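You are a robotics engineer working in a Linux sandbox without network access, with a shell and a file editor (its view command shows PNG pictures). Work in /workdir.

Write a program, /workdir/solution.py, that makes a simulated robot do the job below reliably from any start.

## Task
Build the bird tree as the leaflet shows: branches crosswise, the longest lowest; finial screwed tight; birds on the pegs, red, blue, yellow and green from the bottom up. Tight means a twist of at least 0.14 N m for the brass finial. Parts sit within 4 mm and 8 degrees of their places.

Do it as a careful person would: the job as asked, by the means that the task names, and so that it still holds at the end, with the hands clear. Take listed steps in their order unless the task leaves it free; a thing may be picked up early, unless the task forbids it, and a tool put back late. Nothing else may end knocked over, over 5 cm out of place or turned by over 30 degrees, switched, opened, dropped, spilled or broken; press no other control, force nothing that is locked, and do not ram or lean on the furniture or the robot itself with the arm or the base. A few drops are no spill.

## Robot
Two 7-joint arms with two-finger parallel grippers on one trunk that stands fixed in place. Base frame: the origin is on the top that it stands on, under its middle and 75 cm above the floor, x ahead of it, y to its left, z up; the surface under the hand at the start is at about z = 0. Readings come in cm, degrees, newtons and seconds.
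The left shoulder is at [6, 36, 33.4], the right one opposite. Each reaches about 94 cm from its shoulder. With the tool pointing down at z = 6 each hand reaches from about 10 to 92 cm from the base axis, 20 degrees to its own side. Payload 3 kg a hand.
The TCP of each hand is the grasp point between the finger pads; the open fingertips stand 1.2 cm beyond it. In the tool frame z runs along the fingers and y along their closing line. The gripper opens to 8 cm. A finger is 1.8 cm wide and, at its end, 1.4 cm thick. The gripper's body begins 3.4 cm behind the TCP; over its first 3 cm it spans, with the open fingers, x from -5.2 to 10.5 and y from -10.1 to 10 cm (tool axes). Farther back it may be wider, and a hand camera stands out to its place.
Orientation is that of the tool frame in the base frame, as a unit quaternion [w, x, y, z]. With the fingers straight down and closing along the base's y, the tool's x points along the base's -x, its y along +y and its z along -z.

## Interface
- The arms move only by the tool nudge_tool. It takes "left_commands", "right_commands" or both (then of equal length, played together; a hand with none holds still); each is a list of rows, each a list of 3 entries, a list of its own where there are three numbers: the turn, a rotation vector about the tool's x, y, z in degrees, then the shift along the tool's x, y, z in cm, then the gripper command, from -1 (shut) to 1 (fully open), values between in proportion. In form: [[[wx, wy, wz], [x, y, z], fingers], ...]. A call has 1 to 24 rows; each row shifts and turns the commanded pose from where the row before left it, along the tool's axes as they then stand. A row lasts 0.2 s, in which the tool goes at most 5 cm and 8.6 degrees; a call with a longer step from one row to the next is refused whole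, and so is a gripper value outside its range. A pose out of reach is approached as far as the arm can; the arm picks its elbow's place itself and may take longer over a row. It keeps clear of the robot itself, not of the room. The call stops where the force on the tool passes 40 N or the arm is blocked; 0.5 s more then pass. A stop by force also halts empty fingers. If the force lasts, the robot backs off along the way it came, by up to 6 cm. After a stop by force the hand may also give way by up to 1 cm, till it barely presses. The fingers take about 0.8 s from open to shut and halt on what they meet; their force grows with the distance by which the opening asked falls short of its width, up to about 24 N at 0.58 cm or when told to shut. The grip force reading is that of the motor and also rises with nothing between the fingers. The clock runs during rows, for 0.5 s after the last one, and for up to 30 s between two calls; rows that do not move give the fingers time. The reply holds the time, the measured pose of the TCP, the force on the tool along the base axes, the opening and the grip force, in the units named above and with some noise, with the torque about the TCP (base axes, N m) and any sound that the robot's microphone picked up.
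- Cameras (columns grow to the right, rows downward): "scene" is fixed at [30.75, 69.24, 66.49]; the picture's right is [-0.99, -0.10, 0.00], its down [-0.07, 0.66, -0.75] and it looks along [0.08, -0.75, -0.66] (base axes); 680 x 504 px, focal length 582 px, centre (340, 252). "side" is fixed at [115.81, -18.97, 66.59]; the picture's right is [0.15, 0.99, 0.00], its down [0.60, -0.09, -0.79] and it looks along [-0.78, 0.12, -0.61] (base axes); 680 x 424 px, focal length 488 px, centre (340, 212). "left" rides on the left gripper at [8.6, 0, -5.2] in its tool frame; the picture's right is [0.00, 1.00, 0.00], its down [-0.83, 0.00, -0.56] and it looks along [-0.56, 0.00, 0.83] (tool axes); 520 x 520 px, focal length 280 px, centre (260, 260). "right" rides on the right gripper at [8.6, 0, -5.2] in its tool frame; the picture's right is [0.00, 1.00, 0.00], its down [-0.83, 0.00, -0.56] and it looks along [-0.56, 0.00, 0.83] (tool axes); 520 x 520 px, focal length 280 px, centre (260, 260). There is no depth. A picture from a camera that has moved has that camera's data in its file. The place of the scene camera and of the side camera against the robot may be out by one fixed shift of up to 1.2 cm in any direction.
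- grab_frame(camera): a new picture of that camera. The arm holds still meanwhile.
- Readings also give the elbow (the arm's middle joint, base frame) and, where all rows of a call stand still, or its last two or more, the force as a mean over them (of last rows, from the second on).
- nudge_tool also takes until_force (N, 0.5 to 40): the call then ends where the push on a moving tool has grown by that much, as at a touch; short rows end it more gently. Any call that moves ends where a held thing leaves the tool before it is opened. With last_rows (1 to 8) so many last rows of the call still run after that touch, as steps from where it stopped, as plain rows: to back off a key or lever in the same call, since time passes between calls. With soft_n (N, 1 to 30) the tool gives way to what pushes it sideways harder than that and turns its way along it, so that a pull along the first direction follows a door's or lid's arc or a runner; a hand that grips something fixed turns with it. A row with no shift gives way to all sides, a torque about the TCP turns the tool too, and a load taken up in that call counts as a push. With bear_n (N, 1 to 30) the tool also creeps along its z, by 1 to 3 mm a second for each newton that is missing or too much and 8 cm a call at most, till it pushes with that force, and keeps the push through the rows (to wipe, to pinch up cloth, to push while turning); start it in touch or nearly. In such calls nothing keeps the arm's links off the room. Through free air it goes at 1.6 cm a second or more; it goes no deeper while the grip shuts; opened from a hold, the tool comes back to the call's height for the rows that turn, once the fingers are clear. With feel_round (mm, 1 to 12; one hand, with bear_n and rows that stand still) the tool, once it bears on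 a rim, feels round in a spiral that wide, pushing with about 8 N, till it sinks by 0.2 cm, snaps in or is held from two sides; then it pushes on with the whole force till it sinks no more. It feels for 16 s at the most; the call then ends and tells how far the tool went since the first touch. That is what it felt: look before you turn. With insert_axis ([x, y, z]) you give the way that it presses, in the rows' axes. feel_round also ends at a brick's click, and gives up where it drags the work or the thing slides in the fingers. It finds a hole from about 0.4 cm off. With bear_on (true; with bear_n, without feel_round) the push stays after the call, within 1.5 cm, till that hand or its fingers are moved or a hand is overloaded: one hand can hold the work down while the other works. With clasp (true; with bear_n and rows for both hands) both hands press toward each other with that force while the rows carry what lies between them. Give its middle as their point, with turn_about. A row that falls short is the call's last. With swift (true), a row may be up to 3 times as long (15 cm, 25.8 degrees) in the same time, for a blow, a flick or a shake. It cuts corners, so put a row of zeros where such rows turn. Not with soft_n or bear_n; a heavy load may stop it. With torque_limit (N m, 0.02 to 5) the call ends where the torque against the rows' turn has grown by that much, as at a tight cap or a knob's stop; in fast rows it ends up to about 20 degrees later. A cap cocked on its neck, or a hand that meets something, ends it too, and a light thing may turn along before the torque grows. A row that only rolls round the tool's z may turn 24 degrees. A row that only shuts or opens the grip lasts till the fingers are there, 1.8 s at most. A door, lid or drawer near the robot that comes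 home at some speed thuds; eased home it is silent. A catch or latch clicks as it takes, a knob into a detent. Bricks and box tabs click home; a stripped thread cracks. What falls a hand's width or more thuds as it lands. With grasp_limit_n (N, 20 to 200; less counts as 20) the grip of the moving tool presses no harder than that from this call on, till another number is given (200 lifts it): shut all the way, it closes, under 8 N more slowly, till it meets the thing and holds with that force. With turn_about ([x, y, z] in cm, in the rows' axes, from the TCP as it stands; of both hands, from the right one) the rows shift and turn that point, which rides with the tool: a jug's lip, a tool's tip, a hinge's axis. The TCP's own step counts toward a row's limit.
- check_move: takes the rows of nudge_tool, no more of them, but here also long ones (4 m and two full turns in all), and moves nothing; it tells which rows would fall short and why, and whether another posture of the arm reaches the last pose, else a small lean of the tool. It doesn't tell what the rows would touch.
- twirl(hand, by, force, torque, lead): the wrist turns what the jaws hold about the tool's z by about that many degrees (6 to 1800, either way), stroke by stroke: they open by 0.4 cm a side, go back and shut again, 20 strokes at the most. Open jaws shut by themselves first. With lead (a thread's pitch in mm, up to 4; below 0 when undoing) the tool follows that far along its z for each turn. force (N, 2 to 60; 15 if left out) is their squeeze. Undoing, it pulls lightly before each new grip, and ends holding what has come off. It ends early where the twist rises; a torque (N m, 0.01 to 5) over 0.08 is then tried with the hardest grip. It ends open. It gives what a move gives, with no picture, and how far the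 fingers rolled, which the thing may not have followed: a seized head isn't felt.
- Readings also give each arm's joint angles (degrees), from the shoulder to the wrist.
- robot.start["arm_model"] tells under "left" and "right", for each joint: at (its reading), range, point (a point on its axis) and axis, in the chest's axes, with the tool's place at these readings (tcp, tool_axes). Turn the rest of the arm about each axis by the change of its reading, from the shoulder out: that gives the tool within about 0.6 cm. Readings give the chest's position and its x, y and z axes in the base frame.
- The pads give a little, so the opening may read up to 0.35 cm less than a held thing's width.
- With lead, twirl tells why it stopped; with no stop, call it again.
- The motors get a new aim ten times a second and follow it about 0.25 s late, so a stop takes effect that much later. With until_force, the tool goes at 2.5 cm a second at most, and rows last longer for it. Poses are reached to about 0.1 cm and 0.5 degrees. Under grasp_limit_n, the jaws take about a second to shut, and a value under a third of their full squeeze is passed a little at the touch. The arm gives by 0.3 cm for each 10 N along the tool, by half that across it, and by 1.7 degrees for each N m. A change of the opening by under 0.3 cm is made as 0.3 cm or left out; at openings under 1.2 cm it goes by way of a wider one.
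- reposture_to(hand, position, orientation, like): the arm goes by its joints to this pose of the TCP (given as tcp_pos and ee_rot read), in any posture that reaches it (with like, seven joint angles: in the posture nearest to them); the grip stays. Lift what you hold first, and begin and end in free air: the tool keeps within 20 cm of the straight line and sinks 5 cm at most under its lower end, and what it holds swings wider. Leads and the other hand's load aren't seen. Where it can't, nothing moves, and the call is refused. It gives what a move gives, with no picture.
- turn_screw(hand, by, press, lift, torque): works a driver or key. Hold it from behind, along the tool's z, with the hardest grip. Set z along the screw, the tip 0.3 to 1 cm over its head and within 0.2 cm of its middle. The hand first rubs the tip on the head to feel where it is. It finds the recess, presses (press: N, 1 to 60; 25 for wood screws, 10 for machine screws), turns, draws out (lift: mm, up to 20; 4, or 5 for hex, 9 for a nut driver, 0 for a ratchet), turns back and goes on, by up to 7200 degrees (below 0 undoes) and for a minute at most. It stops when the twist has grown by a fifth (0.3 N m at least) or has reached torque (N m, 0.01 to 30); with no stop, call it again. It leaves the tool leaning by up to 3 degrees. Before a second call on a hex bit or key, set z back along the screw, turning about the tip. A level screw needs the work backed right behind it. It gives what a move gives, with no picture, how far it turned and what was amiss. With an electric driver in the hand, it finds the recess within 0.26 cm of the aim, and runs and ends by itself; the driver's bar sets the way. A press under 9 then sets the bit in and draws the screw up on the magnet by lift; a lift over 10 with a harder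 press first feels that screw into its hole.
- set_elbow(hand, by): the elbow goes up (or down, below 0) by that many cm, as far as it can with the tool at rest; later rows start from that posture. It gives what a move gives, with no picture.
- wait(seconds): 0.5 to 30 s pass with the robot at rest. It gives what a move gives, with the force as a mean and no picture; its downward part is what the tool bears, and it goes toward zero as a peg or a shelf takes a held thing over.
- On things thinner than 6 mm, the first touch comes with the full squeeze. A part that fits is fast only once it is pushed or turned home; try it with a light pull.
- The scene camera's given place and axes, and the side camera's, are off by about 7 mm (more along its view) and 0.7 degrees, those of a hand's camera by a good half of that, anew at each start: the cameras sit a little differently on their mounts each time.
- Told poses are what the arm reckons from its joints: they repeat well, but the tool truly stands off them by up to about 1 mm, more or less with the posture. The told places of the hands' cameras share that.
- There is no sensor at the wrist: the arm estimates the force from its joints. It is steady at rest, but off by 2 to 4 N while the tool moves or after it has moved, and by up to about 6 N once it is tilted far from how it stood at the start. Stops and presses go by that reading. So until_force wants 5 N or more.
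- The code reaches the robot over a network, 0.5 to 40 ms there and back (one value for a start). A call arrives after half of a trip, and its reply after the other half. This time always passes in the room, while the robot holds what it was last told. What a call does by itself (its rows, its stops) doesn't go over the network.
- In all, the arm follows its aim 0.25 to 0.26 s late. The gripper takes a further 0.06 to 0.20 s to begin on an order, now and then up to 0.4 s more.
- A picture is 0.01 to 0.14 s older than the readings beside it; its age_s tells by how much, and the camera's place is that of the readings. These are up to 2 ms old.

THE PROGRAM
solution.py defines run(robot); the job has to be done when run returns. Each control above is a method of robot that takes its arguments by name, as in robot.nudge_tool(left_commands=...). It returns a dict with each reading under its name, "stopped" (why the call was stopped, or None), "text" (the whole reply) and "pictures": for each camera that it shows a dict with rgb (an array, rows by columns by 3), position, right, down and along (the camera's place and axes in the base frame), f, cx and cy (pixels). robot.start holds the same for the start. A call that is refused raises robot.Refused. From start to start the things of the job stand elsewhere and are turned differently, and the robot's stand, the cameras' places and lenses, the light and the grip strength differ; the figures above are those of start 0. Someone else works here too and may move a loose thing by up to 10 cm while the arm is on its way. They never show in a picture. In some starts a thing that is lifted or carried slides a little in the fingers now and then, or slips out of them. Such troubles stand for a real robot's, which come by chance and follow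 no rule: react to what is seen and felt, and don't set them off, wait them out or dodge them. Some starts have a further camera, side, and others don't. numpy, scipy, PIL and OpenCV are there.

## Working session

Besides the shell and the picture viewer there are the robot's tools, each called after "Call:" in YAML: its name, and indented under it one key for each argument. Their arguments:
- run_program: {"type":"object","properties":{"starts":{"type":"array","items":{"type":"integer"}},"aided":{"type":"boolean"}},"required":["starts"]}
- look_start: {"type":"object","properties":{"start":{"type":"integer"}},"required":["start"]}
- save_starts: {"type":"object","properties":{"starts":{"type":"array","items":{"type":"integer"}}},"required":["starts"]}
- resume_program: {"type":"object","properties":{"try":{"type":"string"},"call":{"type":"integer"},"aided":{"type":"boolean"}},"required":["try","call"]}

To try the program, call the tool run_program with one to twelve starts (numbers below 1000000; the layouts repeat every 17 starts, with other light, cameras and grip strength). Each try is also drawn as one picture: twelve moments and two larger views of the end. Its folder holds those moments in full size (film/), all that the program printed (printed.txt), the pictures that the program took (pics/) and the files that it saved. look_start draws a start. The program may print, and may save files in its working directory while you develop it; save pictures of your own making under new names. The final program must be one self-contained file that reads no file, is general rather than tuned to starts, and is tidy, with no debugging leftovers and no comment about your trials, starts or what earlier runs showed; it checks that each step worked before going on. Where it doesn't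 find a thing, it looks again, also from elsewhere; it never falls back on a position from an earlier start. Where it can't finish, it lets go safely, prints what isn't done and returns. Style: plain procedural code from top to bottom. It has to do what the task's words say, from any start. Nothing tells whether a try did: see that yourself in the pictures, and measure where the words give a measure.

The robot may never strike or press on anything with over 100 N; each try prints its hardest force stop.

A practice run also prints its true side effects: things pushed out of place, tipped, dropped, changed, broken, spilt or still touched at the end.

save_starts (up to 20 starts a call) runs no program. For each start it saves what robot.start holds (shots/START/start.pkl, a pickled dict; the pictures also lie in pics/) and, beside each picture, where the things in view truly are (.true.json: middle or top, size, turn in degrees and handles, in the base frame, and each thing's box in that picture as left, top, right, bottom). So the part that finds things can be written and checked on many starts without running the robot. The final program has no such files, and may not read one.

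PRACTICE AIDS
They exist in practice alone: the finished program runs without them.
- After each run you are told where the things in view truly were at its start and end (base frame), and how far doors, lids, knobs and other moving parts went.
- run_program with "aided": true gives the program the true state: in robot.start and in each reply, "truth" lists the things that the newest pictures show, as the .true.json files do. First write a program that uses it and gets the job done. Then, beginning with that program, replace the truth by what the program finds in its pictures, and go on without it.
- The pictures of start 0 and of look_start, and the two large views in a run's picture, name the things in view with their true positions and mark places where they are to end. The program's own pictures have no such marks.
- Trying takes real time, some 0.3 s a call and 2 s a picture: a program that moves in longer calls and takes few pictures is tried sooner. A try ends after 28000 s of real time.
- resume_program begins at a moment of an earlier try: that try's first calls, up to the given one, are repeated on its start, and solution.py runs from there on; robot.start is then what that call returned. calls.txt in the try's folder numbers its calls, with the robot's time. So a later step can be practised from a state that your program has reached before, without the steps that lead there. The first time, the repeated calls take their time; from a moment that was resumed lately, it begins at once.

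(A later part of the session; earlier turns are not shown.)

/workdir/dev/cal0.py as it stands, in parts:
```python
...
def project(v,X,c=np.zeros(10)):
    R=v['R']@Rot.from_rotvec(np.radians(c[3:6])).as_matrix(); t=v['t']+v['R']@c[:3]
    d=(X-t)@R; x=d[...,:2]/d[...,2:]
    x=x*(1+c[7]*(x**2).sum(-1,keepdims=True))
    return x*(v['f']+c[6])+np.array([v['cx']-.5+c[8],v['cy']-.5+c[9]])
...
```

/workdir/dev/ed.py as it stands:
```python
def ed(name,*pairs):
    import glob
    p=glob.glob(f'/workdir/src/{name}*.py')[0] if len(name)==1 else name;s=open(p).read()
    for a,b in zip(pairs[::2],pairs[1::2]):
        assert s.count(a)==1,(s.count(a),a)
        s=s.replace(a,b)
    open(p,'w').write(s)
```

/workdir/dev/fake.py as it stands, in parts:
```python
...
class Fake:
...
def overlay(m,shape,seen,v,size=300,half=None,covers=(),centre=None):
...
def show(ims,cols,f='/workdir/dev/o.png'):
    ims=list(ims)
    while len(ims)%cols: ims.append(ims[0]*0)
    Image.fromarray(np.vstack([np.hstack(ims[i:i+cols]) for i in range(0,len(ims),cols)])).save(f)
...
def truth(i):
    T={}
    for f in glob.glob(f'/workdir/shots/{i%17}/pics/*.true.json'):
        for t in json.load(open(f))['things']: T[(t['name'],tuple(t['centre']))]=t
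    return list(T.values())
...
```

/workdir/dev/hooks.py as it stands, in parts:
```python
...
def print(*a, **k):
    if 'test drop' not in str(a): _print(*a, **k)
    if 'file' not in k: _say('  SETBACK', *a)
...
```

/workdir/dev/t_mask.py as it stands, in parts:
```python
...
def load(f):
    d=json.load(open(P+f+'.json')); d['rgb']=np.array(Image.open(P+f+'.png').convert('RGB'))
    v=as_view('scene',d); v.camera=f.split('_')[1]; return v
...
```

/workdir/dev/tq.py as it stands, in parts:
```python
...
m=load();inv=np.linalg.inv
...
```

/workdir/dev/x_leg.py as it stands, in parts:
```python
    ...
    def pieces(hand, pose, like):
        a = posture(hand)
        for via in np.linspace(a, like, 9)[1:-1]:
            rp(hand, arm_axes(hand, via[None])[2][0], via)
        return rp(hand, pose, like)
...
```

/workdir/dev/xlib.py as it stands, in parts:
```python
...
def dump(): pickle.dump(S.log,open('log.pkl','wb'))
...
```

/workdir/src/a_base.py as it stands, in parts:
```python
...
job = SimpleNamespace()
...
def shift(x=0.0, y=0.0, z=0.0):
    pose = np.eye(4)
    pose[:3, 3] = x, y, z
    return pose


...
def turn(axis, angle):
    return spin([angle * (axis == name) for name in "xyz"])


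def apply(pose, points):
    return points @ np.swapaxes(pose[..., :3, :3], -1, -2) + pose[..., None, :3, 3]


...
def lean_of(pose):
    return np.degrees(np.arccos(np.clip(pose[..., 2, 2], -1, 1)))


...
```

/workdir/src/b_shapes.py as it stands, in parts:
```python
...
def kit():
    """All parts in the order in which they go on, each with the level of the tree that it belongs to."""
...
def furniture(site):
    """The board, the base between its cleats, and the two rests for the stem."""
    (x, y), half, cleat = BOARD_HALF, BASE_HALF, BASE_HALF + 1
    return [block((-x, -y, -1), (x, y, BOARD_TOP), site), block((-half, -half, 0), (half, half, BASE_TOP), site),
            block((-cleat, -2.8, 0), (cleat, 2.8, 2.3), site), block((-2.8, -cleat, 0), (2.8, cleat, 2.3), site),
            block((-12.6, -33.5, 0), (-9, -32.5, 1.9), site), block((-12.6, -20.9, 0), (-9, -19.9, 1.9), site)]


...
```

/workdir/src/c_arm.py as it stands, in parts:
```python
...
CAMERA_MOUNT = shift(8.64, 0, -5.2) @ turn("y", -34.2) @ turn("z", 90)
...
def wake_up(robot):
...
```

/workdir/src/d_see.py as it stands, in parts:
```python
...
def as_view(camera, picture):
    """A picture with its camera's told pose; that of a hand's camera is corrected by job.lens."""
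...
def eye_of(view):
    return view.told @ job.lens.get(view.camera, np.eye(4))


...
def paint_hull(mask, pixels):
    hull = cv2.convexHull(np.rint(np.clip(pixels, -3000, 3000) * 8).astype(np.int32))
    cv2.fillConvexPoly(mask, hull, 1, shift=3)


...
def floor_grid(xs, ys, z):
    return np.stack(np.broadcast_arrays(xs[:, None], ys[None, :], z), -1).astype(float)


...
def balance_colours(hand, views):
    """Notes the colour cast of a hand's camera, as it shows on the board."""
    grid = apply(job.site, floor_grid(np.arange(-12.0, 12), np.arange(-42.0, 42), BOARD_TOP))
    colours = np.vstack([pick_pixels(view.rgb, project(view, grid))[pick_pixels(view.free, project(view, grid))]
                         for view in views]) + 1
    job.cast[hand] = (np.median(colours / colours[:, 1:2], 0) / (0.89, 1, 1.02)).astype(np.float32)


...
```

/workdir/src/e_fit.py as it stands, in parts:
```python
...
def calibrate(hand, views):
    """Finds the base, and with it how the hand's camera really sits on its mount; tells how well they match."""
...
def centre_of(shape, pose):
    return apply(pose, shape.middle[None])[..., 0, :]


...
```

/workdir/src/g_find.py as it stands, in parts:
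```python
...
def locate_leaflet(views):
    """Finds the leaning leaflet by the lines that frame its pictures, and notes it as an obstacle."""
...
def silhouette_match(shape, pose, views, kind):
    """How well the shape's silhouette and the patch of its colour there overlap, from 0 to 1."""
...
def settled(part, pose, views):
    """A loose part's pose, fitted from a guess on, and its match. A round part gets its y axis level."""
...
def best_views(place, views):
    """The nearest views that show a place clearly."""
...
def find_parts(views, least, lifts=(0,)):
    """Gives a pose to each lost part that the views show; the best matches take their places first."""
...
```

View /workdir/dev/o.png

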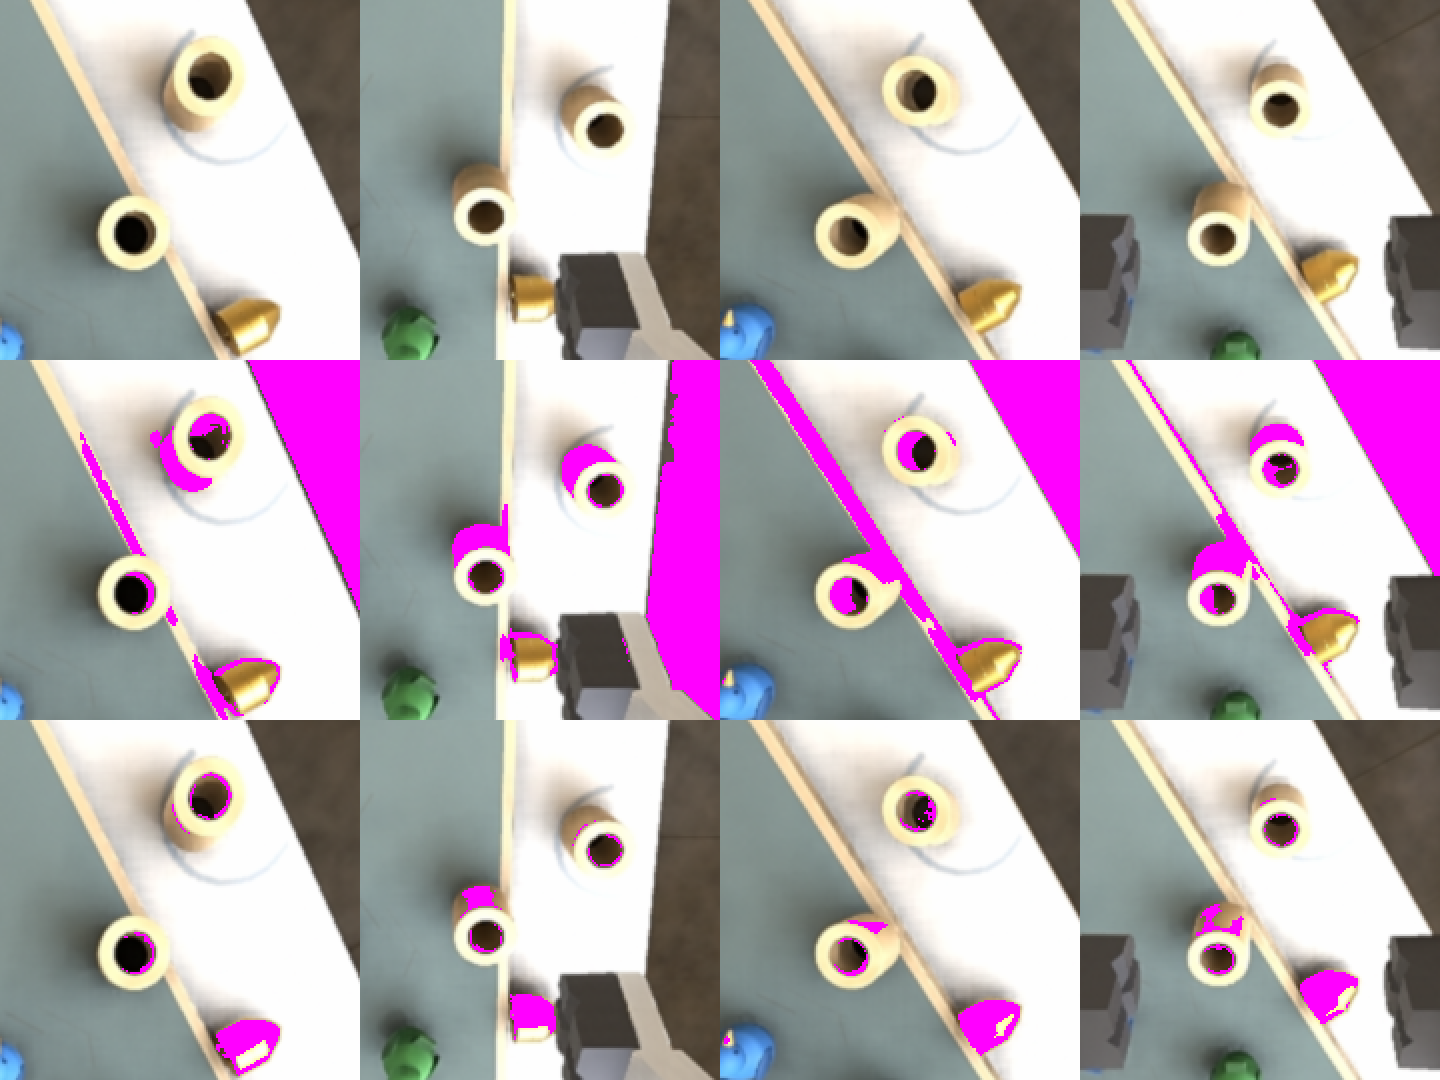

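```bash
cd /workdir; nproc; cat dev/tq.py; ls runs/054_start1007/pics | grep png | head -36 | tr '\n' ' '; ls shots | tr '\n' ' '; python - <<'E'
import glob,numpy as np
from PIL import Image
for d in sorted(glob.glob('runs/054_*')):
    out=[]
    for h in ('left','right'):
        fs=sorted(glob.glob(d+f'/pics/*_{h}.png'))[::4]
        a=[np.array(Image.open(f).convert('RGB'))[::4,::4] for f in fs]
        out.append((h,np.round(np.percentile([x.mean() for x in a],(0,50,100))),np.round(np.percentile([(x[...,0]>250).mean() for x in a],(50,100)),2)))
    print(d,out)
E
```

```text
2
import sys,time,os,pickle;sys.path.insert(0,'/workdir/dev')
from fake import *
np.set_printoptions(precision=2,suppress=True,linewidth=170)
m=load();inv=np.linalg.inv
def setup(i,upto):
    m.wake_up(Fake(i%17));J=m.job;J.site,J.leaflet,poses=pickle.load(open(f'/workdir/dev/survey{i}.pkl','rb'));J.parts=m.kit();J.ground+=m.furniture(J.site)
    J.base=m.SimpleNamespace(pose=J.site);J.worked_out={}
    for h in m.HANDS: J.now[h+'_joint angles']=J.rest[h]
    for p,P in zip(J.parts,poses): p.pose=P
    for p in J.parts[:upto]: p.pose=m.seats(p)[0][0];p.built=True
    return J.parts[upto]
if __name__=='__main__':
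  for i,k in [(1,0),(1,9),(1,14),(13,12),(13,15),(13,17)]:
    p=setup(i,k);g=m.grasps_of(p);print(i,p.name,len(g),(inv(m.job.site)@p.pose)[:3,3],p.pose[:3,3])
    for h in m.HANDS:
        T=p.pose@g.taken;d=T[:,2,2]<-.45
        r0=m.room_for(h,p,T[d],g.width[d],[(0,0,0)]);r=m.room_for(h,p,T[d],g.width[d],m.way_out(7))
        c=m.ground_costs(h,p,T,g.width);mc=m.mount_costs(h,p,g.held,g.width)[0].min(1)
        print('  ',h,d.sum(),(r0>0).sum(),(r>0).sum(),np.isfinite(c).sum(),'mount',np.isfinite(mc).sum(),'both',np.isfinite(mc+c).sum())
    print('  spots',[m.apply(inv(m.job.site),s[None])[0,:2] for s in m.free_spots(p)])
  D=data(13,m)
  for h in m.HANDS: m.calibrate(h,D['base_'+h]);m.calibrate(h,[v for v in D['base_'+h]+D['table']+D['over'] if v.camera==h])
  P=pickle.load(open(f'/workdir/dev/survey13.pkl','rb'))[2][0];sh=m.stem_shape()
  show([overlay(m,sh,inv(m.eye_of(v))@P,v,300,half=4,centre=(0,0,z)) for v in m.best_views(m.centre_of(sh,P),D['table']+D['base_right']) for z in (1,19)],6)
000_left.png 000_right.png 000_scene.png 000_side.png 003_right.png 004_left.png 008_left.png 010_left.png 012_left.png 015_left.png 017_left.png 024_left.png 028_left.png 030_left.png 037_right.png 039_right.png 041_right.png 044_right.png 047_right.png 051_right.png 055_right.png 057_right.png 063_left.png 066_left.png 068_left.png 070_left.png 075_right.png 078_right.png 080_right.png 084_right.png 086_right.png 088_right.png 094_right.png 097_right.png 104_right.png 111_right.png 0 1 10 11 12 13 14 15 16 2 3 4 5 6 7 8 9 runs/054_start1000 [('left', array([ 81.,  97., 116.]), array([0.  , 0.01])), ('right', array([ 89., 113., 135.]), array([0.  , 0.04]))]
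runs/054_start1001 [('left', array([ 86., 102., 116.]), array([0., 0.])), ('right', array([ 84., 106., 133.]), array([0. , 0.1]))]
runs/054_start1002 [('left', array([ 80., 112., 132.]), array([0.  , 0.02])), ('right', array([ 85., 121., 168.]), array([0.  , 0.06]))]
runs/054_start1003 [('left', array([ 91., 117., 145.]), array([0.  , 0.05])), ('right', array([ 86., 118., 147.]), array([0.  , 0.04]))]
runs/054_start1004 [('left', array([100., 119., 129.]), array([0., 0.])), ('right', array([105., 139., 174.]), array([0.07, 0.22]))]
runs/054_start1005 [('left', array([ 98., 119., 132.]), array([0.  , 0.05])), ('right', array([105., 125., 177.]), array([0.04, 0.17]))]
runs/054_start1006 [('left', array([114., 124., 167.]), array([0.05, 0.15])), ('right', array([108., 150., 199.]), array([0.14, 0.43]))]
runs/054_start1007 [('left', array([117., 155., 192.]), array([0.18, 0.4 ])), ('right', array([ 85., 111., 141.]), array([0.  , 0.03]))]
runs/054_start1008 [('left', array([ 97., 113., 140.]), array([0.  , 0.01])), ('right', array([ 84., 106., 141.]), array([0.  , 0.03]))]
runs/054_start1009 [('left', array([115., 132., 174.]), array([0.02, 0.2 ])), ('right', array([ 98., 123., 150.]), array([0.  , 0.05]))]
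runs/054_start1010 [('left', array([ 98., 125., 152.]), array([0.  , 0.04])), ('right', array([ 90., 118., 168.]), array([0.  , 0.07]))]
runs/054_start1011 [('left', array([ 84., 107., 137.]), array([0.  , 0.01])), ('right', array([ 88., 111., 128.]), array([0.  , 0.06]))]
```

```bash
cd /workdir/dev; cp -r ../src src_bak10; cat > t_expo.py <<'E'
from tq import *
import glob,json,types
def pic(f,gain=1):
    d=json.load(open(f[:-4]+'.json')); d['rgb']=np.clip(np.array(Image.open(f).convert('RGB'))*float(gain),0,255).round(); return d
def view(m,f,gain=1,width=8.0):
    p=pic(f,gain);cam=f[:-4].split('_')[-1];R=np.stack([p['right'],p['down'],p['along']],1)@m.CAMERA_MOUNT[:3,:3].T
    m.job.now[cam+'_tcp_pos']=p['position']-R@m.CAMERA_MOUNT[:3,3];m.job.now[cam+'_width']=width
    return m.as_view(cam,p)
def survey(m,run,level=None):
    i=int(run.split('start')[1]); m.wake_up(Fake(i%17)); J=m.job
    fs=[f for f in sorted(glob.glob(f'/workdir/runs/{run}/pics/*.png'),key=lambda f:int(f.split('/')[-1].split('_')[0])) if '/000_' not in f][:28]
    gain={h:1 if level is None else level/np.median([pic(f)['rgb'].mean() for f in fs if h in f]) for h in m.HANDS}
    V=[view(m,f,gain['left' if 'left' in f else 'right']) for f in fs]
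    over,close,table=V[:2],V[2:18],V[18:]
    J.site=m.shift(42.05,-3.2)@m.turn('z',45) if i%17 in (0,13) else m.shift(52.5,-17);q=[]
    for h in m.HANDS:
        J.lens[h]=np.eye(4);c=[v for v in close if v.camera==h];q.append(m.calibrate(h,c));m.balance_colours(h,c)
    for h in m.HANDS: m.calibrate(h,[v for v in V if v.camera==h])
    m.locate_leaflet(table+over);J.ground+=m.furniture(J.site);J.parts=m.kit()
    return table,close,gain,q
if __name__=='__main__':
  tag=sys.argv[1]
  for run in sys.argv[3:]:
    f=f'/workdir/dev/ref_{run}.pkl'
    if not os.path.exists(f):
        table,close,gain,q=survey(m,run);m.find_parts(table+close,.5);pickle.dump([p.pose for p in m.job.parts],open(f,'wb'))
    ref=pickle.load(open(f,'rb'))
    for level in eval(sys.argv[2]):
        table,close,gain,q=survey(m,run,level)
        for p,P in zip(m.job.parts,ref): p.pose=P
        Q={}
        for p in m.job.parts:
            Q.setdefault(p.kind[:3],[]).append(-1 if p.pose is None else int(100*m.settled(p,p.pose,m.best_views(m.centre_of(p.shape,p.pose),table))[1]))
        print(tag,run[-4:],level,np.array([*gain.values()]),np.array(q),' '.join(k+':'+','.join(map(str,v)) for k,v in Q.items()),flush=True)
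E
export OMP_NUM_THREADS=1; time (python t_expo.py old "[None,90,165,185]" 054_start100{0,1,2,3,4,5} > a.txt & python t_expo.py old "[None,90,165,185]" 054_start10{06,07,08,09,10,11} > b.txt; wait); cat a.txt b.txt > expo_old.txt; cat expo_old.txt
```

```text
old 1000 None [1 1] [0.81 0.88] ste:82 spa:76,73,72,71 bra:85,86,80,82 fin:77 red:73,70 blu:75,66 yel:80,68 gre:71,52
old 1000 90 [0.87 0.79] [0.81 0.87] ste:83 spa:76,73,69,69 bra:84,84,78,80 fin:77 red:72,70 blu:74,66 yel:80,68 gre:71,52
old 1000 165 [1.6  1.45] [0.82 0.88] ste:37 spa:54,62,52,53 bra:86,86,82,83 fin:75 red:72,71 blu:75,66 yel:68,60 gre:72,53
old 1000 185 [1.8  1.62] [0.81 0.86] ste:10 spa:45,47,46,44 bra:86,86,82,83 fin:74 red:71,70 blu:75,64 yel:59,56 gre:73,53
old 1001 None [1 1] [0.9  0.84] ste:79 spa:85,78,78,80 bra:84,82,80,73 fin:78 red:78,71 blu:80,77 yel:82,79 gre:78,75
old 1001 90 [0.82 0.8 ] [0.9  0.84] ste:76 spa:84,77,77,78 bra:83,81,78,70 fin:77 red:77,70 blu:80,77 yel:82,78 gre:78,74
old 1001 165 [1.5  1.47] [0.9  0.85] ste:51 spa:74,54,51,78 bra:85,83,81,74 fin:78 red:77,70 blu:80,77 yel:82,78 gre:79,76
old 1001 185 [1.69 1.65] [0.89 0.84] ste:15 spa:68,47,40,62 bra:86,83,81,74 fin:78 red:72,69 blu:78,74 yel:80,77 gre:78,76
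old 1002 None [1 1] [0.9  0.88] ste:79 spa:89,85,83,74 bra:82,83,77,75 fin:84 red:77,50 blu:77,77 yel:71,72 gre:79,77
old 1002 90 [0.79 0.74] [0.9  0.87] ste:80 spa:88,85,79,72 bra:80,82,75,73 fin:84 red:77,50 blu:77,76 yel:71,71 gre:78,77
old 1002 165 [1.44 1.35] [0.91 0.86] ste:78 spa:59,56,47,60 bra:83,84,78,76 fin:82 red:77,50 blu:78,74 yel:64,54 gre:79,77
old 1002 185 [1.62 1.51] [0.9 0.8] ste:72 spa:46,42,52,46 bra:83,85,79,76 fin:81 red:71,48 blu:73,70 yel:60,49 gre:79,77
old 1003 None [1 1] [0.89 0.87] ste:79 spa:85,84,79,76 bra:81,81,79,74 fin:80 red:72,72 blu:78,76 yel:79,72 gre:76,77
old 1003 90 [0.7  0.74] [0.88 0.86] ste:80 spa:83,81,79,73 bra:80,79,78,73 fin:80 red:71,71 blu:78,75 yel:79,71 gre:74,76
old 1003 165 [1.29 1.36] [0.89 0.87] ste:40 spa:66,56,56,57 bra:82,82,79,74 fin:80 red:72,70 blu:77,77 yel:72,64 gre:75,77
old 1003 185 [1.45 1.53] [0.86 0.83] ste:17 spa:52,52,45,45 bra:82,82,80,73 fin:79 red:71,68 blu:75,76 yel:64,59 gre:75,76
old 1004 None [1 1] [0.75 0.82] ste:79 spa:79,74,70,61 bra:82,82,76,77 fin:81 red:68,71 blu:74,68 yel:76,74 gre:68,69
old 1004 90 [0.73 0.65] [0.74 0.81] ste:79 spa:78,72,68,64 bra:80,80,74,76 fin:80 red:67,70 blu:73,68 yel:75,73 gre:68,69
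old 1004 165 [1.33 1.19] [0.76 0.83] ste:38 spa:65,54,48,38 bra:82,82,76,77 fin:79 red:67,70 blu:74,69 yel:61,63 gre:68,69
old 1004 185 [1.49 1.33] [0.74 0.82] ste:17 spa:49,44,43,32 bra:82,82,76,78 fin:78 red:66,68 blu:74,67 yel:53,54 gre:68,69
old 1005 None [1 1] [0.91 0.81] ste:76 spa:82,86,78,78 bra:83,82,78,76 fin:74 red:77,72 blu:77,75 yel:80,69 gre:71,72
old 1005 90 [0.74 0.68] [0.9  0.79] ste:76 spa:79,84,77,77 bra:80,80,76,74 fin:74 red:77,72 blu:77,75 yel:80,68 gre:70,72
old 1005 165 [1.36 1.25] [0.91 0.81] ste:65 spa:65,54,57,47 bra:83,83,78,76 fin:74 red:76,72 blu:77,75 yel:65,62 gre:72,73
old 1005 185 [1.52 1.4 ] [0.91 0.82] ste:26 spa:44,46,41,26 bra:83,83,78,76 fin:72 red:74,71 blu:76,70 yel:60,58 gre:72,72
old 1006 None [1 1] [0.83 0.86] ste:-1 spa:74,77,70,47 bra:86,85,81,81 fin:74 red:74,61 blu:70,68 yel:71,70 gre:68,66
old 1006 90 [0.69 0.58] [0.83 0.85] ste:-1 spa:69,76,69,37 bra:85,83,78,79 fin:74 red:73,60 blu:70,68 yel:71,70 gre:67,66
old 1006 165 [1.27 1.06] [0.84 0.86] ste:-1 spa:52,45,49,46 bra:86,84,81,81 fin:73 red:72,59 blu:68,66 yel:58,53 gre:68,66
old 1006 185 [1.43 1.19] [0.82 0.84] ste:-1 spa:43,36,37,45 bra:86,85,81,81 fin:72 red:69,56 blu:69,62 yel:53,46 gre:67,66
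old 1007 None [1 1] [0.85 0.84] ste:76 spa:68,51,-1,-1 bra:81,81,76,75 fin:70 red:76,72 blu:80,78 yel:70,64 gre:80,78
old 1007 90 [0.55 0.71] [0.85 0.82] ste:78 spa:66,45,-1,-1 bra:78,80,74,73 fin:70 red:75,72 blu:79,77 yel:69,64 gre:79,77
old 1007 165 [1.02 1.31] [0.85 0.84] ste:77 spa:68,52,-1,-1 bra:81,82,77,75 fin:69 red:76,72 blu:80,78 yel:69,64 gre:80,78
old 1007 185 [1.14 1.47] [0.82 0.84] ste:39 spa:61,48,-1,-1 bra:82,82,77,75 fin:66 red:73,70 blu:74,73 yel:67,58 gre:80,78
old 1008 None [1 1] [0.86 0.8 ] ste:74 spa:78,75,75,69 bra:80,81,75,71 fin:78 red:76,71 blu:76,69 yel:74,71 gre:77,73
old 1008 90 [0.84 0.79] [0.86 0.79] ste:74 spa:77,75,74,68 bra:78,79,73,70 fin:79 red:75,71 blu:75,69 yel:74,71 gre:77,72
old 1008 165 [1.54 1.45] [0.86 0.81] ste:76 spa:50,42,47,50 bra:81,82,76,73 fin:77 red:75,70 blu:76,65 yel:60,61 gre:77,73
old 1008 185 [1.73 1.63] [0.83 0.8 ] ste:60 spa:46,34,38,46 bra:82,82,76,73 fin:76 red:73,70 blu:74,61 yel:54,58 gre:76,72
old 1009 None [1 1] [0.88 0.89] ste:78 spa:87,87,86,73 bra:87,86,84,82 fin:71 red:75,63 blu:80,79 yel:76,70 gre:76,71
old 1009 90 [0.72 0.7 ] [0.88 0.88] ste:80 spa:83,87,86,71 bra:85,84,80,78 fin:71 red:75,61 blu:79,78 yel:76,70 gre:76,70
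old 1009 165 [1.32 1.28] [0.89 0.89] ste:66 spa:67,48,46,51 bra:87,86,84,83 fin:71 red:75,63 blu:78,78 yel:65,66 gre:76,71
old 1009 185 [1.48 1.43] [0.87 0.88] ste:12 spa:50,42,39,44 bra:87,87,85,83 fin:70 red:73,62 blu:67,77 yel:58,59 gre:76,71
old 1010 None [1 1] [0.8  0.84] ste:83 spa:82,74,71,72 bra:84,84,79,78 fin:74 red:73,63 blu:74,70 yel:71,67 gre:69,58
old 1010 90 [0.68 0.71] [0.79 0.83] ste:83 spa:78,74,71,72 bra:82,82,76,77 fin:73 red:73,63 blu:73,69 yel:71,66 gre:68,57
old 1010 165 [1.25 1.3 ] [0.8  0.84] ste:81 spa:66,65,64,61 bra:85,85,80,79 fin:74 red:73,62 blu:73,70 yel:64,64 gre:69,59
old 1010 185 [1.41 1.46] [0.78 0.81] ste:73 spa:50,47,58,47 bra:86,85,80,79 fin:76 red:71,61 blu:69,66 yel:57,62 gre:70,58
old 1011 None [1 1] [0.9  0.89] ste:81 spa:87,85,78,79 bra:86,86,82,81 fin:76 red:76,71 blu:82,78 yel:80,76 gre:77,77
old 1011 90 [0.83 0.81] [0.9  0.88] ste:81 spa:86,85,76,78 bra:84,85,80,81 fin:76 red:76,71 blu:81,77 yel:80,76 gre:77,77
old 1011 165 [1.52 1.49] [0.9  0.88] ste:51 spa:54,49,52,51 bra:87,87,83,82 fin:74 red:74,69 blu:82,77 yel:64,66 gre:78,77
old 1011 185 [1.7  1.67] [0.87 0.84] ste:14 spa:49,43,49,49 bra:87,87,83,82 fin:74 red:71,67 blu:78,72 yel:57,60 gre:77,77
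real	6m28.732s
user	12m17.247s
sys	0m24.278s
```

```bash
cd /workdir/dev; cat > t_expo2.py <<'E'
from t_expo import *
S={}
for run in ['054_start1000','054_start1003','054_start1005','054_start1006','054_start1007','054_start1011']:
    ref=pickle.load(open(f'/workdir/dev/ref_{run}.pkl','rb'))
    for level in (165,185):
        table,close,gain,q=survey(m,run,level)
        print(run,m.job.cast)
        for v in table:
            cast=m.job.cast[v.camera];top=255/cast.max();b=np.minimum(v.rgb/cast,top);hsv=cv2.cvtColor(b,cv2.COLOR_RGB2HSV);burnt=(b[...,0]>.97*top)&v.free
            anyp=np.zeros(burnt.shape,np.uint8)
            for p,P in zip(m.job.parts,ref):
                if P is None: continue
                k=np.zeros(burnt.shape,np.uint8)
                for piece in p.shape.pieces[:1]: m.paint_hull(k,m.project(v,m.apply(P,piece)))
                anyp|=cv2.dilate(k,np.ones((25,25),np.uint8))
                k=cv2.erode(k,np.ones((3,3),np.uint8))>0
                S.setdefault((p.kind,level),[]).append(hsv[k&burnt])
            k=np.zeros(burnt.shape,np.uint8);m.paint_hull(k,m.project(v,m.apply(m.job.site,m.floor_grid(np.linspace(-14.5,14.5,9),np.linspace(-46,46,19),1).reshape(-1,3))))
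            S.setdefault(('table',level),[]).append(hsv[(k==0)&(anyp==0)&burnt])
for k in sorted(S):
    a=np.vstack(S[k])
    if len(a): print(k,len(a),np.percentile((a[:,0]+60)%360-60,(2,10,50,90,98)),np.percentile(a[:,1],(2,10,50,90,98)))
E
OMP_NUM_THREADS=1 python t_expo2.py
```

```text
054_start1000 {'left': array([1.07, 1.  , 0.92], dtype=float32), 'right': array([1.03, 1.  , 0.94], dtype=float32)}
054_start1000 {'left': array([1.07, 1.  , 0.92], dtype=float32), 'right': array([1.03, 1.  , 0.94], dtype=float32)}
054_start1003 {'left': array([1.  , 1.  , 0.96], dtype=float32), 'right': array([1.02, 1.  , 0.95], dtype=float32)}
054_start1003 {'left': array([1.  , 1.  , 0.96], dtype=float32), 'right': array([1.02, 1.  , 0.95], dtype=float32)}
054_start1005 {'left': array([1.05, 1.  , 0.91], dtype=float32), 'right': array([1.07, 1.  , 0.9 ], dtype=float32)}
054_start1005 {'left': array([1.05, 1.  , 0.91], dtype=float32), 'right': array([1.07, 1.  , 0.9 ], dtype=float32)}
054_start1006 {'left': array([1.13, 1.  , 0.91], dtype=float32), 'right': array([1.04, 1.  , 0.94], dtype=float32)}
054_start1006 {'left': array([1.13, 1.  , 0.91], dtype=float32), 'right': array([1.04, 1.  , 0.94], dtype=float32)}
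054_start1007 {'left': array([1.02, 1.  , 0.95], dtype=float32), 'right': array([1.  , 1.  , 0.98], dtype=float32)}
054_start1007 {'left': array([1.02, 1.  , 0.95], dtype=float32), 'right': array([1.  , 1.  , 0.98], dtype=float32)}
054_start1011 {'left': array([1.03, 1.  , 0.93], dtype=float32), 'right': array([1.02, 1.  , 0.93], dtype=float32)}
054_start1011 {'left': array([1.02, 1.  , 0.93], dtype=float32), 'right': array([1.02, 1.  , 0.93], dtype=float32)}
('blue', 165) 111 [29.16 34.5  46.5  59.4  67.86] [0.13 0.18 0.37 0.51 0.55]
('blue', 185) 178 [ 35.96  43.05  58.73  69.8  194.43] [0.01 0.05 0.28 0.46 0.53]
('branch', 165) 65 [ 46.3   53.13 180.   180.   230.03] [0.   0.   0.01 0.32 0.38]
('branch', 185) 287 [-55.97 -26.52  49.56 180.   293.13] [0.   0.01 0.11 0.32 0.45]
('finial', 165) 2864 [ 40.58  44.15  59.14  71.36 180.  ] [0.   0.01 0.31 0.6  0.65]
('finial', 185) 4363 [ 39.    43.18  57.5  179.53 180.  ] [0.   0.   0.37 0.61 0.66]
('green', 165) 111 [ 36.2   41.87  57.35 180.   180.  ] [0.   0.   0.45 0.59 0.65]
('green', 185) 175 [ 37.42  42.03  59.03 180.   180.  ] [0.   0.   0.43 0.58 0.64]
('red', 165) 10242 [ 0.3   1.67  3.74  5.68 36.85] [0.41 0.51 0.62 0.69 0.72]
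('red', 185) 15512 [ 0.28  2.04  4.34  6.62 36.05] [0.37 0.48 0.61 0.7  0.73]
('spacer', 165) 43455 [ 33.92  36.55  56.76  71.18 180.  ] [0.   0.02 0.21 0.33 0.43]
('spacer', 185) 52664 [ 34.79  41.44  60.   180.   180.  ] [0.   0.   0.14 0.32 0.39]
('stem', 165) 36897 [30.47 31.71 37.27 45.3  48.3 ] [0.33 0.37 0.44 0.51 0.54]
('stem', 185) 40377 [32.76 37.83 48.88 60.   60.04] [0.25 0.3  0.38 0.46 0.5 ]
('table', 165) 2700353 [-59.53  31.38 179.53 179.99 243.65] [0.   0.   0.   0.06 0.12]
('table', 185) 3257753 [-59.53   0.   179.53 179.53 180.  ] [0.   0.   0.   0.02 0.13]
('yellow', 165) 17440 [46.31 49.2  60.   60.   60.38] [0.36 0.5  0.65 0.76 0.8 ]
('yellow', 185) 21990 [45.36 49.34 60.   60.   60.36] [0.3  0.45 0.64 0.76 0.81]
```

```bash
cd /workdir/dev; cat ed.py; PYTHONPATH=. python - <<'E'
from ed import ed
ed('d','''"stem": (23, 37, 0.36, 0.7, 62), "branch": (-35, 24, 0.1, 0.62, 25)}
''','''"stem": (23, 37, 0.36, 0.7, 62), "branch": (-35, 24, 0.1, 0.62, 25)}
# Where a picture's red is burnt out, warm colours are told apart by the ratio of blue to green, from and to.
BURNT_COLOURS = {"yellow": (0, 0.62), "finial": (0, 0.82), "spacer": (0.62, 0.95), "stem": (0.5, 0.76)}
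''')
ed('d','''        hue, strength, light = np.moveaxis(cv2.cvtColor(view.rgb / job.cast[view.camera], cv2.COLOR_RGB2HSV), -1, 0)
''','''        rgb = view.rgb / job.cast[view.camera]
        hue, strength, light = np.moveaxis(cv2.cvtColor(rgb, cv2.COLOR_RGB2HSV), -1, 0)
''')
ed('d','''        holes = ndimage.label(''','''        burnt, blueness = (view.rgb[..., 0] > 244) & (hue > 28), rgb[..., 2] / (rgb[..., 1] + 1)
        for name, (least, most) in BURNT_COLOURS.items():
            view.kinds[name] |= burnt & (blueness >= least) & (blueness < most)
        holes = ndimage.label(''')
E
export OMP_NUM_THREADS=1; rm ref_054_start1006.pkl ref_054_start1007.pkl; time (python t_expo.py new "[None,165,185]" 054_start100{0,1,2,3,4,5} > a.txt & python t_expo.py new "[None,165,185]" 054_start10{06,07,08,09,10,11} > b.txt; wait); cat a.txt b.txt > expo_new.txt; cat expo_old.txt expo_new.txt | grep -v " 90 " | sed -E 's/\[[^]]*\] \[[^]]*\] //; s/bra:[^ ]* //; s/red:[^ ]* blu:[^ ]* //; s/gre:.*//' | sort -k2,3 -s | paste - - | sed -E 's/new [0-9]+ [0-9None]+//'
```

```text
def ed(name,*pairs):
    import glob
    p=glob.glob(f'/workdir/src/{name}*.py')[0] if len(name)==1 else name;s=open(p).read()
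    for a,b in zip(pairs[::2],pairs[1::2]):
        assert s.count(a)==1,(s.count(a),a)
        s=s.replace(a,b)
    open(p,'w').write(s)
old 1000 165 ste:37 spa:54,62,52,53 fin:75 yel:68,60 	 ste:74 spa:75,72,70,73 fin:77 yel:80,68 
old 1000 185 ste:10 spa:45,47,46,44 fin:74 yel:59,56 	 ste:71 spa:70,71,68,72 fin:76 yel:79,68 
old 1000 None ste:82 spa:76,73,72,71 fin:77 yel:80,68 	 ste:82 spa:76,73,72,71 fin:77 yel:80,68 
old 1001 165 ste:51 spa:74,54,51,78 fin:78 yel:82,78 	 ste:78 spa:84,78,72,81 fin:79 yel:83,78 
old 1001 185 ste:15 spa:68,47,40,62 fin:78 yel:80,77 	 ste:74 spa:82,75,58,79 fin:78 yel:82,79 
old 1001 None ste:79 spa:85,78,78,80 fin:78 yel:82,79 	 ste:79 spa:85,78,78,80 fin:79 yel:82,79 
old 1002 165 ste:78 spa:59,56,47,60 fin:82 yel:64,54 	 ste:83 spa:86,83,78,74 fin:84 yel:70,71 
old 1002 185 ste:72 spa:46,42,52,46 fin:81 yel:60,49 	 ste:83 spa:85,78,72,73 fin:84 yel:70,72 
old 1002 None ste:79 spa:89,85,83,74 fin:84 yel:71,72 	 ste:79 spa:89,85,83,74 fin:85 yel:71,72 
old 1003 165 ste:40 spa:66,56,56,57 fin:80 yel:72,64 	 ste:79 spa:82,80,77,69 fin:81 yel:80,71 
old 1003 185 ste:17 spa:52,52,45,45 fin:79 yel:64,59 	 ste:77 spa:74,73,75,62 fin:80 yel:80,69 
old 1003 None ste:79 spa:85,84,79,76 fin:80 yel:79,72 	 ste:79 spa:85,84,79,76 fin:80 yel:79,72 
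old 1004 165 ste:38 spa:65,54,48,38 fin:79 yel:61,63 	 ste:80 spa:76,73,63,56 fin:82 yel:74,74 
old 1004 185 ste:17 spa:49,44,43,32 fin:78 yel:53,54 	 ste:78 spa:75,66,55,46 fin:81 yel:74,72 
old 1004 None ste:79 spa:79,74,70,61 fin:81 yel:76,74 	 ste:79 spa:79,74,70,65 fin:82 yel:76,74 
old 1005 165 ste:65 spa:65,54,57,47 fin:74 yel:65,62 	 ste:81 spa:80,84,76,76 fin:75 yel:80,71 
old 1005 185 ste:26 spa:44,46,41,26 fin:72 yel:60,58 	 ste:81 spa:70,84,69,73 fin:75 yel:79,70 
old 1005 None ste:76 spa:82,86,78,78 fin:74 yel:80,69 	 ste:76 spa:82,86,78,78 fin:75 yel:80,71 
old 1006 165 ste:-1 spa:52,45,49,46 fin:73 yel:58,53 	 ste:72 spa:75,75,71,68 fin:76 yel:74,73 
old 1006 185 ste:-1 spa:43,36,37,45 fin:72 yel:53,46 	 ste:67 spa:74,74,54,63 fin:76 yel:74,69 
old 1006 None ste:-1 spa:74,77,70,47 fin:74 yel:71,70 	 ste:81 spa:77,77,76,70 fin:76 yel:75,75 
old 1007 165 ste:77 spa:68,52,-1,-1 fin:69 yel:69,64 	 ste:80 spa:86,72,71,52 fin:72 yel:78,75 
old 1007 185 ste:39 spa:61,48,-1,-1 fin:66 yel:67,58 	 ste:77 spa:86,69,64,50 fin:70 yel:76,74 
old 1007 None ste:76 spa:68,51,-1,-1 fin:70 yel:70,64 	 ste:76 spa:86,72,72,51 fin:72 yel:78,75 
old 1008 165 ste:76 spa:50,42,47,50 fin:77 yel:60,61 	 ste:77 spa:73,68,72,67 fin:79 yel:76,70 
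old 1008 185 ste:60 spa:46,34,38,46 fin:76 yel:54,58 	 ste:76 spa:66,54,70,54 fin:78 yel:76,69 
old 1008 None ste:74 spa:78,75,75,69 fin:78 yel:74,71 	 ste:74 spa:78,75,75,69 fin:78 yel:74,71 
old 1009 165 ste:66 spa:67,48,46,51 fin:71 yel:65,66 	 ste:81 spa:86,83,83,74 fin:72 yel:76,70 
old 1009 185 ste:12 spa:50,42,39,44 fin:70 yel:58,59 	 ste:76 spa:82,80,82,68 fin:71 yel:76,69 
old 1009 None ste:78 spa:87,87,86,73 fin:71 yel:76,70 	 ste:78 spa:87,87,86,73 fin:72 yel:77,70 
old 1010 165 ste:81 spa:66,65,64,61 fin:74 yel:64,64 	 ste:86 spa:80,74,70,72 fin:74 yel:71,68 
old 1010 185 ste:73 spa:50,47,58,47 fin:76 yel:57,62 	 ste:78 spa:74,74,65,71 fin:76 yel:69,69 
old 1010 None ste:83 spa:82,74,71,72 fin:74 yel:71,67 	 ste:83 spa:82,74,71,72 fin:74 yel:72,67 
old 1011 165 ste:51 spa:54,49,52,51 fin:74 yel:64,66 	 ste:80 spa:85,84,73,71 fin:74 yel:79,76 
old 1011 185 ste:14 spa:49,43,49,49 fin:74 yel:57,60 	 ste:76 spa:85,78,61,63 fin:74 yel:79,76 
old 1011 None ste:81 spa:87,85,78,79 fin:76 yel:80,76 	 ste:81 spa:87,85,78,79 fin:76 yel:80,76 
real	3m21.114s
user	5m2.708s
sys	0m15.733s
```

```bash
cd /workdir/dev; cat > t_expo3.py <<'E'
from t_expo import *
ims=[]
for run,name in [('054_start1007','spacer 4'),('054_start1000','second green bird'),('054_start1002','second red bird'),('054_start1010','second green bird'),('054_start1006','second red bird'),('054_start1009','second red bird')]:
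    ref=pickle.load(open(f'/workdir/dev/ref_{run}.pkl','rb'))
    table,close,gain,q=survey(m,run)
    for p,P in zip(m.job.parts,ref): p.pose=P
    p=[p for p in m.job.parts if p.name==name][0]
    V=m.best_views(m.centre_of(p.shape,p.pose),table)
    print(run,name,m.centre_of(p.shape,p.pose),m.lean_of(p.pose),m.settled(p,p.pose,V)[1],m.silhouette_match(p.shape,p.pose,V,p.kind),m.settled(p,p.pose,m.best_views(m.centre_of(p.shape,p.pose),table+close))[1])
    ims+=[overlay(m,p.shape,inv(m.eye_of(v))@p.pose,v,220,half=4) for v in (V+V)[:3]]
show(ims,6)
E
OMP_NUM_THREADS=1 python t_expo3.py
```

```text
054_start1007 spacer 4 [ 40.75 -38.96   2.75] 87.37430634989151 0.5162681609824418 0.6140376910520848 0.5162681609824418
054_start1000 second green bird [ 70.54 -14.18   1.64] 29.046668432694954 0.529420480823909 0.7300031615554853 0.5455517500276355
054_start1002 second red bird [ 69.87 -12.73   1.75] 22.899046385927246 0.5060865645696923 0.7022401991288114 0.5552879786121853
054_start1010 second green bird [34.45  8.48  1.68] 28.899503453922424 0.5883801528731764 0.7894540014958863 0.5514105920397041
054_start1006 second red bird [69.92  3.72  1.5 ] 0.0 0.6121832952790627 0.6757772463272975 0.6121832952790627
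054_start1009 second red bird [61.22 -4.39  2.7 ] 0.0 0.6381557252178309 0.7517218760249262 0.6611575327261782
```

View /workdir/dev/o.png

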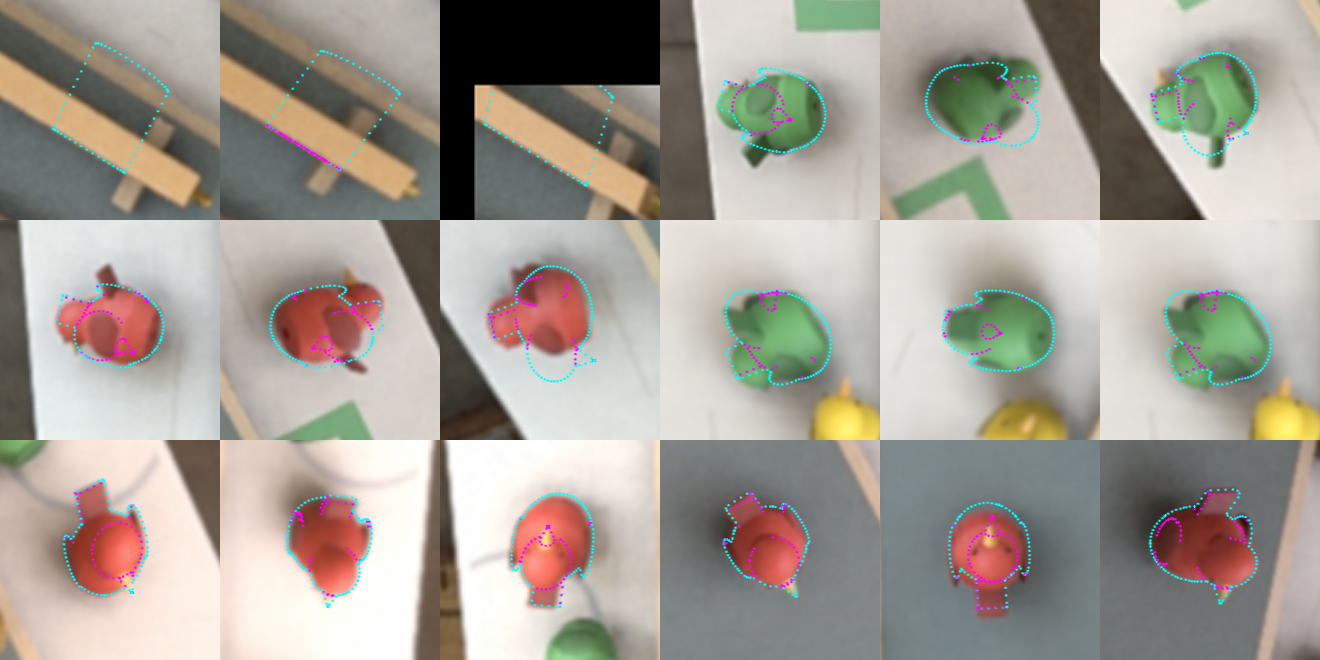

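```bash
cd /workdir/dev; cat > t_expo4.py <<'E'
from t_expo import *
def errs(run,poses):
    T=truth(int(run.split('start')[1]));out=[]
    for p,P in zip(m.kit(),poses):
        if P is None: out.append((p.name,'none'));continue
        off={'stem':(0,0,10),'branch':(0,0,.925),'finial':(0,0,1.5)}.get(p.kind,(-.39,0,1.86) if p.kind in m.BIRD_COLOURS else (0,0,1.6))
        c=m.apply(P,np.array([off]))[0];t=min(T,key=lambda t:np.linalg.norm(c-t['centre']))
        if p.name in('finial','15 cm branch'): continue
        e=np.linalg.norm(c-t['centre'])
        if e>.3 or abs(m.lean_of(P)-t['tilt'])>12 and p.kind not in('stem','spacer'): out.append((p.name,(c-t['centre']).round(1).tolist(),round(float(m.lean_of(P))),t['tilt']))
    return out
if __name__=='__main__':
    m.wake_up(Fake(0))
    for k in range(1000,1012):
        run=f'054_start{k}';print(k,errs(run,pickle.load(open(f'ref_{run}.pkl','rb'))))
E
OMP_NUM_THREADS=1 python t_expo4.py; grep -n "def bird_shape" -A22 ../src/b_shapes.py
```

```text
106:def bird_shape():
107-    """Its frame is under the foot, x where the beak points."""
108-    tail = (0, -0.52, -0.13), (1.6, 0.52, 0.13), shift(-2.1, 0, 2.21) @ turn("y", 35)
109-    body = [(1.4 * np.sqrt(1 - ((z - 1.1) / 1.7) ** 2), z) for z in np.arange(0, 2.8, 0.3)]
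110-    pieces = [lathe(body, sides=24), egg((0.87, 0.87, 0.88), shift(0.3, 0, 2.84), 13), brick(*tail),
111-              lathe([(0.27, -0.6), (0.01, 0)], shift(1.78, 0, 2.85) @ turn("y", 90), 10)]
112-    pieces += [egg((0.96, 0.22, 0.61), shift(-0.19, side * 1.26, 1.41) @ turn("y", 22), 9) for side in (-1, 1)]
113-    boxes = [block((-1.4, -1.4, -0.25), (1.4, 1.4, 2.6), rounding=1.25), ball((0.3, 0, 2.84), 0.87), block(*tail)]
114-    return make_shape(pieces, middle=np.array([0, 0, 1.5]), outline=(0, 1.45), boxes=boxes)
115-
116-
117-def kit():
118-    """All parts in the order in which they go on, each with the level of the tree that it belongs to."""
119-    def part(name, kind, shape, level):
120-        return SimpleNamespace(name=name, kind=kind, shape=shape, level=level, pose=None, hand=None, built=False,
121-                               amiss=False, cramped=False, misses=0, last_place=job.site[:3, 3])
122-
123-    spacer, bird = spacer_shape(), bird_shape()
124-    parts = [part("stem", "stem", stem_shape(), 0)]
125-    for level, length in enumerate(BRANCH_LENGTHS):
126-        parts += [part("spacer %d" % (level + 1), "spacer", spacer, level),
127-                  part("%d cm branch" % length, "branch", branch_shape(length), level)]
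128-    parts.append(part("finial", "finial", finial_shape(), 4))Traceback (most recent call last):
  File "/workdir/dev/t_expo4.py", line 15, in <module>
    run=f'054_start{k}';print(k,errs(run,pickle.load(open(f'ref_{run}.pkl','rb'))))
                                ~~~~^^^^^^^^^^^^^^^^^^^^^^^^^^^^^^^^^^^^^^^^^^^^^^
  File "/workdir/dev/t_expo4.py", line 4, in errs
    for p,P in zip(m.kit(),poses):
                   ~~~~~^^
  File "/workdir/src/b_shapes.py", line 124, in kit
    parts = [part("stem", "stem", stem_shape(), 0)]
             ~~~~^^^^^^^^^^^^^^^^^^^^^^^^^^^^^^^^^
  File "/workdir/src/b_shapes.py", line 121, in part
    amiss=False, cramped=False, misses=0, last_place=job.site[:3, 3])
                                                     ^^^^^^^^
AttributeError: 'types.SimpleNamespace' object has no attribute 'site'
```

```bash
cd /workdir/dev; sed -i 's/    m.wake_up(Fake(0))/    m.wake_up(Fake(0));m.job.site=np.eye(4)/' t_expo4.py; OMP_NUM_THREADS=1 python t_expo4.py
```

```text
1000 [('second green bird', [-0.1, -0.6, 0.2], 29, 93)]
1001 []
1002 [('second red bird', [-0.1, 0.3, 0.5], 23, 93)]
1003 []
1004 [('spacer 4', [0.0, -0.0, 0.3], 82, 90)]
1005 [('second red bird', [-0.1, -0.1, 0.3], 94, 93), ('second blue bird', [-0.0, -0.1, 0.4], 93, 93)]
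1006 []
1007 [('spacer 4', [-1.0, 5.0, 0.3], 87, 90)]
1008 []
1009 [('spacer 4', [-0.1, 0.0, 0.3], 0, 0), ('second blue bird', [-0.0, -0.0, 0.4], 0, 0)]
1010 [('spacer 3', [0.1, 0.1, -0.3], 0, 0), ('second green bird', [-0.0, 0.2, 0.1], 29, 93)]
1011 []
```

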